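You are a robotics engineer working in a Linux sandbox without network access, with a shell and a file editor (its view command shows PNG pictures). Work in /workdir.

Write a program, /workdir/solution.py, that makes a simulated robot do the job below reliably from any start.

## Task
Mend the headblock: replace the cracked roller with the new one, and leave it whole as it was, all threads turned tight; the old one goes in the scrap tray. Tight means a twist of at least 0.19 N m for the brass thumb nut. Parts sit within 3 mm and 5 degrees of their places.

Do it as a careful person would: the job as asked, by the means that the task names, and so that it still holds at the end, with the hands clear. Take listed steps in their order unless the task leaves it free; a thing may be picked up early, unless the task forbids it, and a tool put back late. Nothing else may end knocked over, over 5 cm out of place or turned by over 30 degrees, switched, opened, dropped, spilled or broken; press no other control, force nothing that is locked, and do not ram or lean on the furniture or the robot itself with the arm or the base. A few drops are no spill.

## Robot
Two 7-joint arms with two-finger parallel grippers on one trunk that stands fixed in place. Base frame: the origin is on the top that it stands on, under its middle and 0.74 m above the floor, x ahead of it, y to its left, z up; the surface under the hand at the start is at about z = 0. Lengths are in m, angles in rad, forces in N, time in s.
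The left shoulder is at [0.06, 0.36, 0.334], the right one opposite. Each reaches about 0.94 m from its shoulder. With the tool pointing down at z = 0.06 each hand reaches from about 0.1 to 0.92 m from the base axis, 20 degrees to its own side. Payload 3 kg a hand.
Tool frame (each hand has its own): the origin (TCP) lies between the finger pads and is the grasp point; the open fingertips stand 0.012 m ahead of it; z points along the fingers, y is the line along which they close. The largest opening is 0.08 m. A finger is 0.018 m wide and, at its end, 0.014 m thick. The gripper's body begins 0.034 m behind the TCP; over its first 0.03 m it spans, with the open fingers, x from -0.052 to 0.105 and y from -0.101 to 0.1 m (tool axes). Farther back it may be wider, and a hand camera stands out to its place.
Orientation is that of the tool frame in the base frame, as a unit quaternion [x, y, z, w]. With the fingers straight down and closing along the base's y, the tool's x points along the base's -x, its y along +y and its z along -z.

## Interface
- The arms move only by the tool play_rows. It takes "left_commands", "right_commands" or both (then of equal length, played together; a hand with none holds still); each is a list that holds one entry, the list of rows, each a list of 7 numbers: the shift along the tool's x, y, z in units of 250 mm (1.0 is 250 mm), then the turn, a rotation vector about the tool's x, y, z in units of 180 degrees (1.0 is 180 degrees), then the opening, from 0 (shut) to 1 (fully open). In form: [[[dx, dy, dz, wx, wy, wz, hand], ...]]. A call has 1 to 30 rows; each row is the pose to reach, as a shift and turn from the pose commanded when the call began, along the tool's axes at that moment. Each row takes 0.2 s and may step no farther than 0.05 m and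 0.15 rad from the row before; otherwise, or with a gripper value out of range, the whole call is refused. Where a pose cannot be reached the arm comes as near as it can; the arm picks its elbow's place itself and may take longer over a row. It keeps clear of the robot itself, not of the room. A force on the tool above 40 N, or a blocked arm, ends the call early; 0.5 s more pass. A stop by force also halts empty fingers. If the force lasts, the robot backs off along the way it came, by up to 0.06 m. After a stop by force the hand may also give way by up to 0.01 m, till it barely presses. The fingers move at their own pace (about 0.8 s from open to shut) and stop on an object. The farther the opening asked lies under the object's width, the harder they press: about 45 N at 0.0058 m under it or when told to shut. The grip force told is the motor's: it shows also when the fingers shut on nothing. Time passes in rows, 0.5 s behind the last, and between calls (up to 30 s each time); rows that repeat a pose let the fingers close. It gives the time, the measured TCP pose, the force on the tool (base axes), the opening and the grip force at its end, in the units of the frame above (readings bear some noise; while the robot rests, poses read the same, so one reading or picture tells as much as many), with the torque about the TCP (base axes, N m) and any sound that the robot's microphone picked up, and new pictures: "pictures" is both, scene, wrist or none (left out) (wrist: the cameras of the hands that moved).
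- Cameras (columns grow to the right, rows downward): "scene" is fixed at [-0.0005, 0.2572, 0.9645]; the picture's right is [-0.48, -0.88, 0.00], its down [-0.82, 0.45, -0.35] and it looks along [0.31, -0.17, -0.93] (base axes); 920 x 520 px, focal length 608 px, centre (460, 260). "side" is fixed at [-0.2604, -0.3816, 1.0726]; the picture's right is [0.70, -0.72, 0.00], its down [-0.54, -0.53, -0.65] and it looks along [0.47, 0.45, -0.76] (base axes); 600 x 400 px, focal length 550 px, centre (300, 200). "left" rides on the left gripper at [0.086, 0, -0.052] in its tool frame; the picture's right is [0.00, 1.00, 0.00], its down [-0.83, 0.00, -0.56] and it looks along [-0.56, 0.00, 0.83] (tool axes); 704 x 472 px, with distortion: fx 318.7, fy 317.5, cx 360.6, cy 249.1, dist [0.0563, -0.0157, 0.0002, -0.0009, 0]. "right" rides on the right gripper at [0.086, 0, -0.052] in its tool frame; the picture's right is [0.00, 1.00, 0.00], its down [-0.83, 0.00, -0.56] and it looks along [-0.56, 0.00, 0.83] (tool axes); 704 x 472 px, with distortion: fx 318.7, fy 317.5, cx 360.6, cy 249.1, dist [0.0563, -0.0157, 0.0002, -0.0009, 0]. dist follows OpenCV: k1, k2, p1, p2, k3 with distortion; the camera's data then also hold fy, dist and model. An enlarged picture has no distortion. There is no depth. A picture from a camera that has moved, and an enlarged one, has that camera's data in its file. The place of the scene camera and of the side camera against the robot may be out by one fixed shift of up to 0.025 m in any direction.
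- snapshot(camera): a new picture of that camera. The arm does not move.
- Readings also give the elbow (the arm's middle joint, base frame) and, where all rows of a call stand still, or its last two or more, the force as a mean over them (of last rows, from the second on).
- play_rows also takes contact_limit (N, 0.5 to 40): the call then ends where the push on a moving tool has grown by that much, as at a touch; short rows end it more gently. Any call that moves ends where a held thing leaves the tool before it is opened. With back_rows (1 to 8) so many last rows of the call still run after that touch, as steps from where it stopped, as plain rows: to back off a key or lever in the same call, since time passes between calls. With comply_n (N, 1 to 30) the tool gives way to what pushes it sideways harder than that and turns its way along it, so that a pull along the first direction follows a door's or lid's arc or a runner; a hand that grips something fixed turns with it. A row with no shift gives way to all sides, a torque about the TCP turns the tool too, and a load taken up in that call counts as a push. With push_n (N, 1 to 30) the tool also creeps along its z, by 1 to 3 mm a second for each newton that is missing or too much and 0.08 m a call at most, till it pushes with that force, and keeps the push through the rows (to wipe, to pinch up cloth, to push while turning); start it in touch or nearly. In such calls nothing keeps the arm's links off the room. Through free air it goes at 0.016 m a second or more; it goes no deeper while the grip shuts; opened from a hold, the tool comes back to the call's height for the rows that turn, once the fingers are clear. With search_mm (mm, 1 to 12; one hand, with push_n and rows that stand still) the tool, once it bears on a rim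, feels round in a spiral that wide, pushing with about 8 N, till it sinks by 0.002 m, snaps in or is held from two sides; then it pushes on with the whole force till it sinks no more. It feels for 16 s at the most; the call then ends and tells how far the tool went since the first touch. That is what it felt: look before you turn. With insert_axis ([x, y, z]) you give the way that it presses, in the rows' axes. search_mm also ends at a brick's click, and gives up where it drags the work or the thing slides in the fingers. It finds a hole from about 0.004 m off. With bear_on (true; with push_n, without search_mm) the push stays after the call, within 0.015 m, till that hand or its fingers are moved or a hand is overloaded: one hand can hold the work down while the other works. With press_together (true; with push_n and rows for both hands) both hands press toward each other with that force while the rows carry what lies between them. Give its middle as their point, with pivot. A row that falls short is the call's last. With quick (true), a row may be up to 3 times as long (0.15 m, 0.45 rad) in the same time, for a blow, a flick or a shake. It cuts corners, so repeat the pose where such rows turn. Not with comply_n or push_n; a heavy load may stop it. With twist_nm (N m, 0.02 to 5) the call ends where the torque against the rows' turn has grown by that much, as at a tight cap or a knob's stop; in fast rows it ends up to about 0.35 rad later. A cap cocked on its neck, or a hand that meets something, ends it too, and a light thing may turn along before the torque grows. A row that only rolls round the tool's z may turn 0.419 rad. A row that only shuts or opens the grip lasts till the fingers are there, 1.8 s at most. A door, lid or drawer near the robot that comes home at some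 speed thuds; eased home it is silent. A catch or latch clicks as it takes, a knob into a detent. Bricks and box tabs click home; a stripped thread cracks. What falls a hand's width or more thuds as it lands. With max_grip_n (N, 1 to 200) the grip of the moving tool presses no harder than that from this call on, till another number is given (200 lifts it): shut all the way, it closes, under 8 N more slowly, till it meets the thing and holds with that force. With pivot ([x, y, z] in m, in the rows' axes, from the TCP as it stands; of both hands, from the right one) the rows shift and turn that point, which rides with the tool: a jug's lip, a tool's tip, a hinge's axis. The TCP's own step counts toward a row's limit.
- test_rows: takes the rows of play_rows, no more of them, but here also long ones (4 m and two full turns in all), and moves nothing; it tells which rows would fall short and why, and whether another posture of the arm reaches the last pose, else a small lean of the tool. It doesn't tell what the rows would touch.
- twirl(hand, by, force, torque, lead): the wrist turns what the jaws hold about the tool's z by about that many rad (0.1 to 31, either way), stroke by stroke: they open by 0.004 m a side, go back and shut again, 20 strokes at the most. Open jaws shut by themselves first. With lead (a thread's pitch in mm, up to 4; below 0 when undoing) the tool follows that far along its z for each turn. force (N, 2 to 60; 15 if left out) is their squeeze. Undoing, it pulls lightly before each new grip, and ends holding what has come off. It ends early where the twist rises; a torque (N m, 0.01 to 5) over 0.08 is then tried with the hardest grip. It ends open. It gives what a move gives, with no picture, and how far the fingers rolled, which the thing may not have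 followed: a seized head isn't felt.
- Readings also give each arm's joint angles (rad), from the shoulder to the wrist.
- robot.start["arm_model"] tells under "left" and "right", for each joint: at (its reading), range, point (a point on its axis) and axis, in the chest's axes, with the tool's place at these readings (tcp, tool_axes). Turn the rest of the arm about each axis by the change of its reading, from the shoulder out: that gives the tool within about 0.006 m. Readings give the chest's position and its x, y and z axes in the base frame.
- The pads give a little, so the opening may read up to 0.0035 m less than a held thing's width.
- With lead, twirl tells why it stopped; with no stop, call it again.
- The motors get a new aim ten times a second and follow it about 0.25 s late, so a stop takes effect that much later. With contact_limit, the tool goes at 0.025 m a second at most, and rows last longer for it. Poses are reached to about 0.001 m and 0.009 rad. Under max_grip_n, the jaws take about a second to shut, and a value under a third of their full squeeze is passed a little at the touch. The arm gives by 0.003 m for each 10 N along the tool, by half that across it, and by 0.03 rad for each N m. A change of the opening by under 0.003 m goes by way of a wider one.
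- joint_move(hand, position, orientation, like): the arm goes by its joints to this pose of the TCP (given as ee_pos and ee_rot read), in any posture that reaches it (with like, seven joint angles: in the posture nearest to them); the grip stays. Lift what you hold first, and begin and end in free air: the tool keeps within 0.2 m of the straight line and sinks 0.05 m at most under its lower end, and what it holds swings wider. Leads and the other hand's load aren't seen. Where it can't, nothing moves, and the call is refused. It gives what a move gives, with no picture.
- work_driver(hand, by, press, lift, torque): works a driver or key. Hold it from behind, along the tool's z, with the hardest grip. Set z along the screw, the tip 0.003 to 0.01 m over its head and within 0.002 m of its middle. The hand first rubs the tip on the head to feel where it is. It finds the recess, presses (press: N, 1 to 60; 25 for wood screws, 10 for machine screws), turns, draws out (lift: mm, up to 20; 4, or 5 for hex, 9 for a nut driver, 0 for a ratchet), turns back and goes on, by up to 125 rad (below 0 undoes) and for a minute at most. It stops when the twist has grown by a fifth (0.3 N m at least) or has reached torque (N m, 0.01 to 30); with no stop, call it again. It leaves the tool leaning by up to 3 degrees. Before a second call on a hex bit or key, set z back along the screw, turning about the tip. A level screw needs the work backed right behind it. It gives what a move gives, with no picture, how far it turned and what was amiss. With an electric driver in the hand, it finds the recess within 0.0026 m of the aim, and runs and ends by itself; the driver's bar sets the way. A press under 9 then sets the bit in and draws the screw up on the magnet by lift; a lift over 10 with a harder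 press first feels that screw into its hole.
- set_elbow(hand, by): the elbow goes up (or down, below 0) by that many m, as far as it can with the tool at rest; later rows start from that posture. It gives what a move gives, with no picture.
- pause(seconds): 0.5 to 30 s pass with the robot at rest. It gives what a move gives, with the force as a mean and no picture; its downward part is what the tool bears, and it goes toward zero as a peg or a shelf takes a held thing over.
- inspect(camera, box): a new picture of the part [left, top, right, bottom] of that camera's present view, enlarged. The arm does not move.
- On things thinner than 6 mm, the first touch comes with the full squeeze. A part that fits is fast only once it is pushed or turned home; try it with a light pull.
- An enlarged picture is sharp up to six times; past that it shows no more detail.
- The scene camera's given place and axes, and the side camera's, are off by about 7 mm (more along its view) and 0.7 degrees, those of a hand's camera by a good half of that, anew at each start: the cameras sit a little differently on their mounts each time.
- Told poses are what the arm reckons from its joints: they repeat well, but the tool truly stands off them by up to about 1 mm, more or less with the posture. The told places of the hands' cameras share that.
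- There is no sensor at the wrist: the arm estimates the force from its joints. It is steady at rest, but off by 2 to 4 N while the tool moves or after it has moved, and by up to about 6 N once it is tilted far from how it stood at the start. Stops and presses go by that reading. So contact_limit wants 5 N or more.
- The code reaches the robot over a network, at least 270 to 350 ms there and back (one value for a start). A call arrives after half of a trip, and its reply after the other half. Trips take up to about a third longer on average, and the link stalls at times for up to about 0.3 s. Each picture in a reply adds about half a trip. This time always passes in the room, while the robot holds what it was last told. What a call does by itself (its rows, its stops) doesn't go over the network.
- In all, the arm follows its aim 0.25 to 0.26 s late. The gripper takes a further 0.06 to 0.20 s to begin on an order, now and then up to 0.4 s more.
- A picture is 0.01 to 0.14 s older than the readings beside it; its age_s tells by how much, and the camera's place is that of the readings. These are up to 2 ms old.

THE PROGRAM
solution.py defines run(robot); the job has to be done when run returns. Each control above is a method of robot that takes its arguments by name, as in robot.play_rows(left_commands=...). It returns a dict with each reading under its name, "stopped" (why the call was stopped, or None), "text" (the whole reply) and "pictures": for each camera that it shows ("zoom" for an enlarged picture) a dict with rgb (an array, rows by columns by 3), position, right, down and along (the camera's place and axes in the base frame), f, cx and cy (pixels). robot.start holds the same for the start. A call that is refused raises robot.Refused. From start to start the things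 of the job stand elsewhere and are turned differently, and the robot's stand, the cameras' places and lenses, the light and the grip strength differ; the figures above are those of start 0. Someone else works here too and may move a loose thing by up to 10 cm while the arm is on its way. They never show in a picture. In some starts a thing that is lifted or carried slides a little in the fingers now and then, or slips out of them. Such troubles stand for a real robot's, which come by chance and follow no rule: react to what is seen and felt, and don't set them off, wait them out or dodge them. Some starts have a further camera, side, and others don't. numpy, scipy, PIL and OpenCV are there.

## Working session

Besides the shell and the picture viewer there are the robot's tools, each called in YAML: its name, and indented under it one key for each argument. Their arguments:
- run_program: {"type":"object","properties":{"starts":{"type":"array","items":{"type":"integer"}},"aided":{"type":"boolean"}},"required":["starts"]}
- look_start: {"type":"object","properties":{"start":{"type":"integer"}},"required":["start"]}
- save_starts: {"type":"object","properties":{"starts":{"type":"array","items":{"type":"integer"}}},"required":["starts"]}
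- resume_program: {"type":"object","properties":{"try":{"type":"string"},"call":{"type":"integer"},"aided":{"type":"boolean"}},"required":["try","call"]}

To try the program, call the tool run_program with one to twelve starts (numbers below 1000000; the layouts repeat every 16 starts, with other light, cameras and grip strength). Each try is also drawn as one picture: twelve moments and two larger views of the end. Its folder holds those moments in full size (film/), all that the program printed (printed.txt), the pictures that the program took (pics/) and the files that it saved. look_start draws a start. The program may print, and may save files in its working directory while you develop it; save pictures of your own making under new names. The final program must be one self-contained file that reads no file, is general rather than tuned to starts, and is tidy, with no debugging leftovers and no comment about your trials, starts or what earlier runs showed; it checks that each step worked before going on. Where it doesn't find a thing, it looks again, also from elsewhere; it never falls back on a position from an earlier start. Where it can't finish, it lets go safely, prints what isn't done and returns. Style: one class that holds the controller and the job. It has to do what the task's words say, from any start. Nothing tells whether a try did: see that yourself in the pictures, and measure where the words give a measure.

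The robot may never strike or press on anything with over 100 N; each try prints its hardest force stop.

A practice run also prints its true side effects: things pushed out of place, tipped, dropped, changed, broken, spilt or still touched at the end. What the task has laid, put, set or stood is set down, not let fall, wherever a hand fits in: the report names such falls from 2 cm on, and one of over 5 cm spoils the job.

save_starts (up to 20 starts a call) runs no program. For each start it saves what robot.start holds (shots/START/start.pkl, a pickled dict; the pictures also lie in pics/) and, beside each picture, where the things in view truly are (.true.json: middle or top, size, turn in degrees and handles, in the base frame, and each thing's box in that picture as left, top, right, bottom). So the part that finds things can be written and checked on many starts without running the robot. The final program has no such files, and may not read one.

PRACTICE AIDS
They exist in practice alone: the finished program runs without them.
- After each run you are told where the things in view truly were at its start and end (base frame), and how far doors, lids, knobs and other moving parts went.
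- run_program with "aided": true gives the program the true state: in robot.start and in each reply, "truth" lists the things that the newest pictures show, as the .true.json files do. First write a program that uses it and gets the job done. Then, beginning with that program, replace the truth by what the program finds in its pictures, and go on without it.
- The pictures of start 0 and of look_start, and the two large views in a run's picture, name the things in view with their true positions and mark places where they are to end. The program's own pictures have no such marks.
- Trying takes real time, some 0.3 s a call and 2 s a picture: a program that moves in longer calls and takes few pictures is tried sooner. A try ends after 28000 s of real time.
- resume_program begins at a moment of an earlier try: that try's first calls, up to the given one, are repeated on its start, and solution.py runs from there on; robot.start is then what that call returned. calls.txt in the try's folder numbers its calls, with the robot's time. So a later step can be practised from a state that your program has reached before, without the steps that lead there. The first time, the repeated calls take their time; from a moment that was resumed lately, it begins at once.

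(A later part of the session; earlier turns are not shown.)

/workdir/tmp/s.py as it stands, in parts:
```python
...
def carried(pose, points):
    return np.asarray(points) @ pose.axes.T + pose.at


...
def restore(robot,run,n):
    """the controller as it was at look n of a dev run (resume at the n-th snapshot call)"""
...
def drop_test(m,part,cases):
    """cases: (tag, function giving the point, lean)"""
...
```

```bash
cd /workdir && grep -v -e sight -e regrip -e ' shut ' -e ' look ' runs/045_start231/log.txt | cut -c1-150 | sed 's/stopped in row \([0-9]*\) (\(.*\) hand): the force on the tool changed.*/touch row \1/' | head -50
```

```text
1041.8 block q 0.80 s 398 [0.164 0.154 0.   ] [-0.3859  0.5041  0.0149] turn 0.30 
1041.8 STEP do up the second nut
1041.8 plan 0 margin 0.092 room 0.079 [0.1961 0.0995 0.16  ] yaw 90 lean 0.00
1046.5 plan 0 margin 0.092 room 0.078 [0.1961 0.0995 0.16  ] yaw 170 lean 0.00
1050.2 plan 0 margin 0.081 room 0.080 [0.1961 0.0995 0.16  ] yaw 10 lean 0.00
1056.0 fallen nut [0.2757 0.1409 0.0075] tilt 179 
1056.0 plan 12 margin 0.123 room 0.021 [0.2757 0.1409 0.015 ] yaw -174 lean 0.00
1066.8 fetch nut q 0.91 [0.2761 0.1406 0.007 ] [ 0.4344 -0.2992 -0.5205] 
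1071.0 lower gap 0.0 off [ 0.2 -0.1] [0.1 0.7 1.5]
1077.8 grip nut q 0.86 [0.5417 0.2734 0.5209 0.0129 0.4316 0.0014] w 0.0253 
1094.0 handover left 0.0244 [1.9 3.3 1.4]
1101.2 HAND left
1104.3 grip nut q 0.28 [-0.6509 -0.0013 -3.3362 -0.0002 32.2736  0.0006] w 0.0244 
1104.3 plan 80 margin 0.032 room 0.016 [ 0.1798 -0.0702  0.0184] yaw -60 lean 0.00
1108.7 grip nut q 0.35 [-1.1031  0.0003 -2.3409 -0.0048 28.4186  0.0127] w 0.0242 
1113.2 stop touch row 9
1113.2 lower gap 2.1 off [-0.5  0.1] [1.2 0.8 1.2]
1121.8 HAND right
1124.8 plan 3 margin 0.021 room 0.130 [ 0.1795 -0.0699  0.2   ] yaw 45 lean 0.00
1127.7 plan 3 margin 0.021 room 0.153 [ 0.1795 -0.0699  0.2   ] yaw 125 lean 0.00
1131.3 plan 3 margin 0.021 room 0.154 [ 0.1795 -0.0699  0.2   ] yaw -35 lean 0.00
1137.2 fallen nut [ 0.1783 -0.0672  0.0072] tilt 3 
1137.2 plan 10 margin 0.013 room 0.097 [0.1556 0.2315 0.0725] yaw 141 lean 0.00
1145.4 block q 0.95 s 297 [ 0.1634  0.1533 -0.0003] [-0.5995 -0.7217 -0.291 ] turn 0.00 
1147.2 fetch nut q 0.87 [0.1553 0.2307 0.0643] [ 0.2563 -0.1076 -0.6521] 
1151.5 lower gap -0.2 off [-0.2  0.3] [-0.7 -1.1  0.8]
1152.9 proud -0.6529498391181776 0.0
1154.1 stop stopped in row 2 (right hand): the torque grew by the amount asked; the commanded pose is now the measured one [0.1553 0.2313 0.0718] [0.1
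1154.1 turn False h -0.01 twist 0.24 base -0.21 False 0.0257 [ 0.5 -1.2  0.9] []
1155.2 turn True h -0.01 twist 0.48 base -0.21 True 0.026 [ 1.  -0.6 -0.2] []
1156.3 turn True h -0.02 twist 0.40 base -0.21 True 0.0262 [ 0.1 -0.1  0.1] []
1160.8 seated nut q 0.84 [ 0.1175 -0.0212 -0.8032] tilt 0.7 
```

```bash
cd /workdir && cat > dev/x2.py <<'EOF'
def run(robot):
    m=restore(robot,'031_start124',42)
    nut=m.nuts[0]
    B=lambda *p: (lambda: carried(m.block,p))
    drop_test(m,nut,[('cover',B(0.03,0.0,0.115),None,0),('edge',B(0.05,0.024,0.115),None,0),('ledge',B(0.0,-0.042,0.11),None,0),
      ('stud',B(0.074,0.003,0.115),None,0),('scrap',lambda:m.scrap_tray.at+(0.02,0.01,0.11),None,0),
      ('ledge2',B(-0.03,0.045,0.11),None,0),('rim',lambda:carried(m.spares_tray,(0.066,0,0.1)),None,0)])
EOF
dev/xp
```

```text
(no output)
```

resume_program:
  try: "031_start124"
  call: 196
  aided: true

```text
start 124: the program ran to its end; ended at 1560 s after 662 calls; force stops 0; side effects: scrap tray was pushed out of place; picture: runs/046_start124/film.png
truly, at the start (base frame, m): headblock middle [0.25, 0.123, 0.035], turned -80.0 degrees; new roller middle [0.367, 0.246, 0.01], turned -110.0 degrees; head cover middle [0.25, 0.123, 0.053], turned -80.0 degrees; brass thumb nut middle [0.237, 0.2, 0.065], turned -80.0 degrees; brass thumb nut middle [0.263, 0.046, 0.065], turned -80.0 degrees; cracked roller middle [0.244, 0.085, 0.034], turned -80.0 degrees; scrap tray top [0.282, -0.089, 0.004], turned -108.0 degrees; headblock leaflet middle [0.542, 0.154, 0.133], turned -88.0 degrees; green tile block middle [0.56, 0.46, 0.048], turned 89.0 degrees; green tour shirt middle [0.343, 0.591, 0.032], its own corners (two of the hem, then the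 upper outer ends) [[0.264, 0.587, 0.001], [0.336, 0.595, 0.001], [0.392, 0.493, 0.001], [0.288, 0.668, 0.001]], the middle of its top edge [0.427, 0.569, 0.005], 20% lying open; step four key middle [0.569, 0.789, 0.123], slid to -0.0 (shut 0.0, open 0.003); step five key middle [0.611, 0.789, 0.123], slid to -0.0 (shut 0.0, open 0.003); green spares tray middle [0.272, 0.324, 0.006], turned -90.0 degrees; scrap tray middle [0.282, -0.089, 0.014], turned -108.0 degrees; step six key middle [0.653, 0.789, 0.123], slid to -0.0 (shut 0.0, open 0.003); step seven key middle [0.695, 0.789, 0.123], slid to -0.0 (shut 0.0, open 0.003)
truly, at the end (base frame, m): headblock middle [0.249, 0.124, 0.035], turned -80.0 degrees; new roller middle [0.244, 0.086, 0.034], turned -134.0 degrees; head cover middle [0.249, 0.125, 0.053], turned -80.0 degrees; brass thumb nut middle [0.141, 0.129, 0.007], turned -112.0 degrees; brass thumb nut middle [0.329, -0.221, 0.011], turned 141.0 degrees; cracked roller middle [0.33, -0.261, 0.014], turned -79.0 degrees; scrap tray top [0.328, -0.265, 0.004], turned -102.0 degrees; scrap tray middle [0.328, -0.265, 0.014], turned -102.0 degrees; red tour shirt middle [0.321, -0.404, 0.031], its own corners (two of the hem, then the upper outer ends) [[0.404, -0.366, 0.001], [0.338, -0.386, 0.002], [0.234, -0.344, 0.001], [0.397, -0.449, 0.001]], the middle of its top edge [0.229, -0.408, 0.008], 19% lying open; red pedal lead middle [0.305, -0.491, -0.009]; yellow pedal lead middle [0.305, -0.507, -0.009]; green pedal lead middle [0.305, -0.523, -0.009]; blue pedal lead middle [0.305, -0.54, -0.009]; red pedal plug middle [0.593, -0.49, -0.005], turned 92.0 degrees; yellow pedal plug middle [0.593, -0.507, -0.005], turned -125.0 degrees; green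 pedal plug middle [0.593, -0.523, -0.005], turned -105.0 degrees
truly, parts that move: step four key slides from 0 (shut) to 3 (open) mm: -0 at the start, -0 to -0 on the way, -0 at the end; step five key slides from 0 (shut) to 3 (open) mm: -0 at the start, -0 to -0 on the way, -0 at the end; step six key slides from 0 (shut) to 3 (open) mm: -0 at the start, -0 to -0 on the way, -0 at the end; step seven key slides from 0 (shut) to 3 (open) mm: -0 at the start, -0 to -0 on the way, -0 at the end
cover OK 22+71 s [0.3796 0.2701 0.0072] true off [-1.4  2.1  0.2]
recover: the nut does not lie as it seemed to.
edge OK 30+237 s [0.3787 0.272  0.0069] true off [-1.3  2.  -0.1]
ledge OK 28+68 s [0.3804 0.2706 0.0071] true off [-1.6  1.6  0.1]
stud OK 30+25 s [0.3343 0.0939 0.0069] true off [-0.7  1.9 -0.1]
scrap OK 31+30 s [ 0.2896 -0.0396  0.0108] true off [-0.4  1.4 -0.2]
carry: the nut does not lie as it seemed to.
carry: the fingers meet something beside the nut.
carry: the fingers meet something beside the nut.
carry: the fingers meet something beside the nut.
carry: the fingers meet something beside the nut.
carry: the fingers meet something beside the nut.
carry: the fingers meet something beside the nut.
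carry: the fingers meet something beside the nut.
```

```bash
cd /workdir && grep -v -e sight -e regrip -e ' shut ' -e ' look ' -e ' block q' runs/046_start124/log.txt | cut -c1-130 | sed 's/stopped in row \([0-9]*\) (\(.*\) hand): the force on the tool changed.*/touch row \1/' > tmp/l.txt; awk '/CASE edge/{f=1} /CASE ledge/{f=0} f' tmp/l.txt | grep -v 'plan.*0.16  \]' | head -42; echo; awk '/CASE ledge2/{f=1} f' tmp/l.txt | grep -v 'plan.*0.16  \]'| head -40
```

```text
531.8 CASE edge
531.8 STEP carry
531.8 plan 4 margin 0.126 room 0.010 [0.3796 0.2701 0.0147] yaw 10 lean 0.00
547.3 fetch nut q 0.94 [0.3797 0.27   0.0075] [-0.1293 -0.1529  0.4601] true off [-1.3  2.   0.5]
551.6 lower gap 0.4 off [ 0.  -0.1] [-2.3 -0.3  0.9]
555.3 plan 0 margin 0.119 room 0.041 [0.2801 0.0817 0.1228] yaw -0 lean 0.00
573.2 STEP recover
587.3 fallen nut [0.3832 0.1128 0.0067] tilt 179 true off [-0.8  1.8 -0.3]
587.3 plan 5 margin 0.167 room -0.005 [0.3832 0.1128 0.0142] yaw 33 lean 0.00
592.0 plan 11 margin 0.169 room 0.000 [0.3832 0.1128 0.026 ] yaw 30 lean 0.00
598.7 stop touch row 14
598.7 lower gap 0.3 off [-0.6  0. ] [-3.4 -0.4  1.3]
604.4 plan 13 margin 0.157 room -0.002 [0.3619 0.134  0.0142] yaw -147 lean 0.00
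627.2 plan 76 margin 0.113 room 0.014 [0.3687 0.1277 0.0153] yaw -170 lean 0.32
635.4 fetch nut q 0.75 [0.3703 0.1271 0.0045] [-0.3316 -0.7483 -2.5994] 
635.4 TROUBLE the nut does not lie as it seemed to
637.4 STEP recover
666.4 fallen nut [0.3696 0.1278 0.0072] tilt 179 
666.4 plan 76 margin 0.114 room 0.014 [0.3696 0.1278 0.0155] yaw -170 lean 0.32
679.2 fetch nut q 0.92 [0.37   0.1272 0.0077] [ 0.3482 -0.6082  0.57  ] 
683.5 lower gap -0.2 off [ 0.3 -0.3] [-0.3 -1.3  1.5]
690.3 grip nut q 0.96 [-0.3454 -0.2663  0.5319 -0.0012  0.5763 -0.0062] w 0.0258 true off [-0.4  0.7  0.7]
690.3 REFUSAL joint_move it found no way there; nothing moved
690.3 grip nut q 0.95 [-0.1928 -0.0149  0.4267  0.0033 -0.0674  0.0174] w 0.0258 true off [-0.5  0.7  0.2]
690.3 plan 50 margin 0.047 room 0.015 [ 0.5006 -0.2503  0.0206] yaw 180 lean 0.32
696.2 grip nut q 0.98 [-0.0666 -0.4985 -0.9892  0.0004 -0.1835  0.0021] w 0.0258 true off [-1.1  1.8  0.8]
700.8 stop touch row 10
700.8 lower gap 0.5 off [-0.   0.3] [-0.3  1.   1.6]
721.7 fallen nut [ 0.5013 -0.2504  0.0064] tilt 179 true off [ 0.3  1.6 -0.6]
721.7 plan 8 margin 0.097 room 0.021 [ 0.5013 -0.2504  0.0139] yaw 100 lean 0.00
727.7 fetch nut q 0.92 [ 0.5012 -0.2507  0.0073] [-0.1622 -0.3281  0.9104] true off [0.2 1.3 0.3]
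732.0 lower gap 0.2 off [0.3 0.1] [-1.6 -0.4  2.9]
738.8 grip nut q 0.92 [ 0.2712  0.2816 -0.2567  0.0081  0.1     0.    ] w 0.0258 true off [0.2 1.1 0.5]
754.9 handover left 0.026 [-0.6  1.3  1.9]
762.1 HAND left
765.2 grip nut q 0.34 [ 0.5706 -0.0005 -1.2927 -0.0054 28.9838  0.0144] w 0.026 true off [-0.1  0.3  0.8]
765.2 plan 0 margin 0.029 room 0.021 [0.38   0.2701 0.0178] yaw 0 lean 0.00
769.7 grip nut q 0.21 [-0.8088  0.0369 -2.9866  0.0021 21.3393 -0.0058] w 0.026 true off [1.1 0.1 1.9]
774.6 stop touch row 11
774.6 lower gap -0.5 off [-0.1  0.3] [-1.5 -0.2 -1.1]
782.7 HAND right
798.9 fallen nut [0.3787 0.272  0.0069] tilt 1 true off [-1.3  2.  -0.1]

1009.7 CASE ledge2
1009.7 STEP carry
1009.7 plan 7 margin 0.058 room -0.002 [ 0.2896 -0.0396  0.0183] yaw 78 lean 0.00
1018.1 plan 8 margin 0.065 room 0.006 [ 0.2895 -0.0397  0.0301] yaw 60 lean 0.00
1024.3 stop touch row 14
1024.3 lower gap 0.2 off [-0.1 -0.1] [-1.1  0.2  2. ]
1030.3 plan 10 margin 0.044 room -0.005 [ 0.2605 -0.0475  0.0186] yaw 145 lean 0.00
1033.9 plan 10 margin 0.052 room 0.005 [ 0.2626 -0.0472  0.03  ] yaw 120 lean 0.00
1040.2 stop touch row 13
1040.2 lower gap 0.8 off [-0.2 -0.7] [-0.8 -1.   0.2]
1046.2 plan 8 margin 0.055 room -0.001 [ 0.2926 -0.0472  0.0185] yaw 100 lean 0.00
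1048.2 plan 9 margin 0.062 room 0.010 [ 0.2922 -0.0462  0.0301] yaw 90 lean 0.00
1054.3 stop touch row 14
1054.3 lower gap 0.3 off [0.6 0. ] [-1.2 -1.1  1.1]
1060.5 plan 4 margin 0.058 room -0.002 [ 0.3182 -0.0612  0.0186] yaw 10 lean 0.00
1063.8 plan 5 margin 0.060 room 0.010 [ 0.3159 -0.0599  0.03  ] yaw -30 lean 0.00
1070.3 stop touch row 13
1070.3 lower gap 0.3 off [ 0.1 -0.5] [-1.5 -0.9  3.1]
1076.4 plan 7 margin 0.055 room -0.001 [ 0.2899 -0.0449  0.0185] yaw 78 lean 0.00
1080.6 plan 9 margin 0.063 room 0.009 [ 0.2905 -0.0449  0.03  ] yaw 90 lean 0.00
1086.5 stop touch row 13
1086.5 lower gap 0.5 off [-0.1  0.8] [-0.8  0.   1.7]
1092.4 TROUBLE the nut does not lie as it seemed to
1093.8 STEP carry
1121.0 fallen nut [ 0.3165 -0.0598  0.0108] tilt 1 true off [-0.5  1.2 -0.2]
1121.0 plan 7 margin 0.058 room -0.002 [ 0.3165 -0.0598  0.0183] yaw 78 lean 0.00
1129.7 plan 8 margin 0.065 room 0.006 [ 0.3163 -0.0599  0.0301] yaw 60 lean 0.00
1136.0 stop touch row 14
1136.0 lower gap 0.5 off [-0.3 -0.1] [-2.1 -0.8  1. ]
1142.1 plan 6 margin 0.053 room -0.001 [ 0.3313 -0.0859  0.0186] yaw 55 lean 0.00
1144.0 plan 7 margin 0.060 room 0.012 [ 0.3315 -0.084   0.0302] yaw 30 lean 0.00
1150.3 stop touch row 13
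1150.3 lower gap 0.2 off [ 0.2 -0.3] [-1.5 -1.   1.9]
1156.0 plan 3 margin 0.041 room 0.005 [ 0.3315 -0.114   0.0187] yaw -12 lean 0.00
1160.6 fetch nut q 0.91 [ 0.3305 -0.1107  0.0109] [-0.1527 -0.1083 -0.1498] true off [-0.5  1.3 -0.1]
1164.2 stop touch row 5
1164.2 lower gap 17.7 off [0.3 0. ] [-2.5 -0.3  2.6]
1165.3 stop touch row 2
1165.3 lower gap 17.7 off [ 0.3 -0.1] [-2.1 -1.5  1.5]
1165.3 TROUBLE the fingers meet something beside the nut
```

View /workdir/runs/046_start124/film.png

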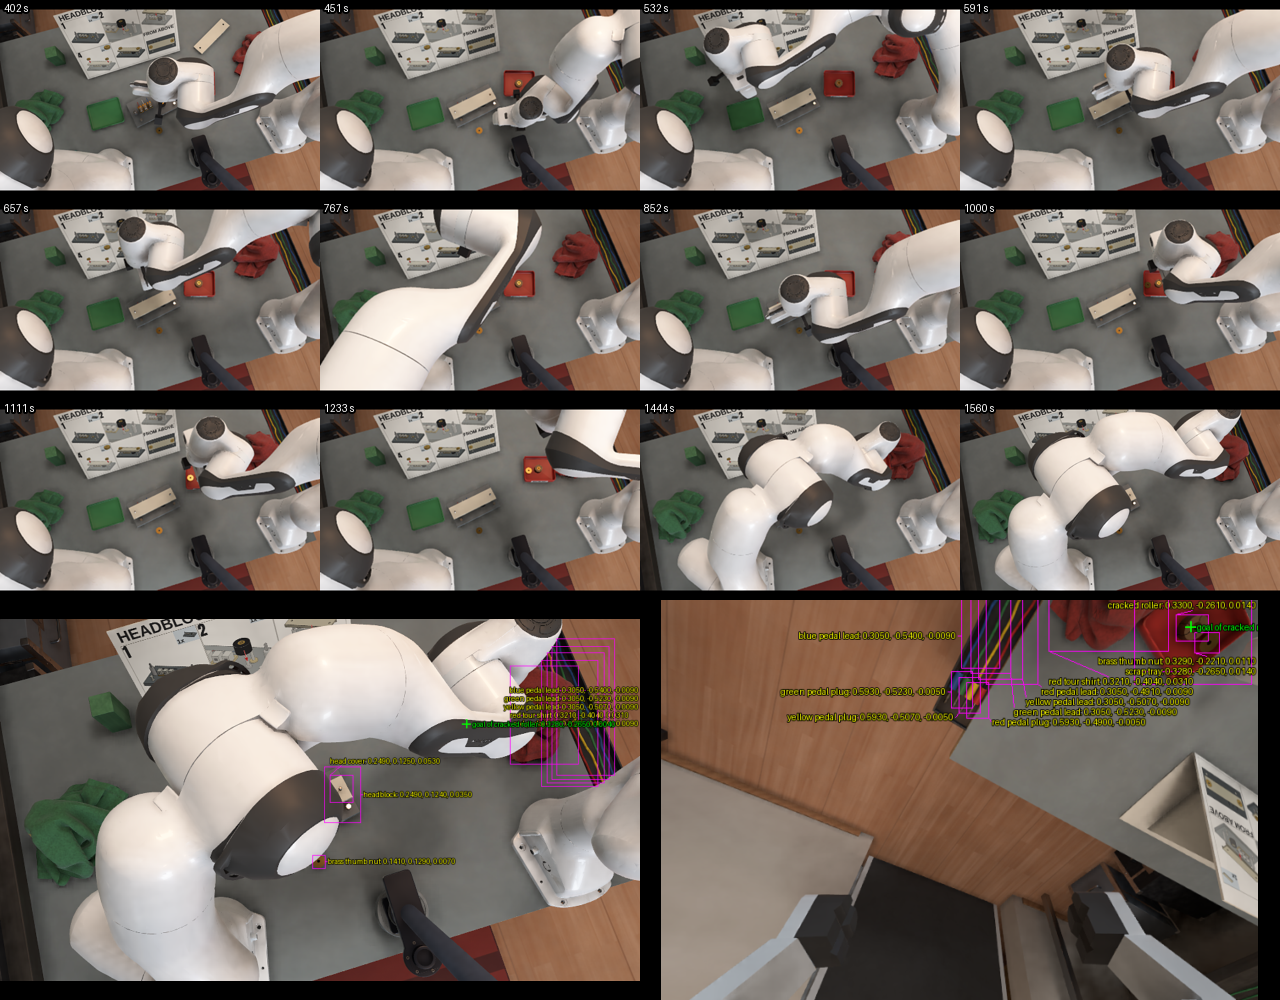

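```bash
cd /workdir && wc -l dev/*.py && ls runs | tail -5
```

```text
   200 dev/a_geom.py
   490 dev/b_vision.py
    69 dev/base.py
     6 dev/build.py
   274 dev/c_motion.py
   828 dev/d_job.py
    23 dev/e1.py
     9 dev/e10.py
    14 dev/e11.py
    23 dev/e12.py
    34 dev/e13.py
    22 dev/e2.py
    32 dev/e3.py
    28 dev/e4.py
    20 dev/e5.py
    33 dev/e6.py
    28 dev/e7.py
    15 dev/e8.py
    44 dev/e9.py
    17 dev/e_dev.py
     9 dev/ed.py
     4 dev/f_run.py
    15 dev/jumps.py
    31 dev/k1.py
    50 dev/kin.py
    71 dev/lib.py
    12 dev/mont.py
     9 dev/moved.py
    20 dev/off.py
     8 dev/pk2png.py
     6 dev/surveys.py
     8 dev/truth.py
    11 dev/undef.py
    17 dev/x1.py
     7 dev/x2.py
    49 dev/xb.py
  2536 total
044_start221
044_start230
044_start231
045_start231
046_start124
```

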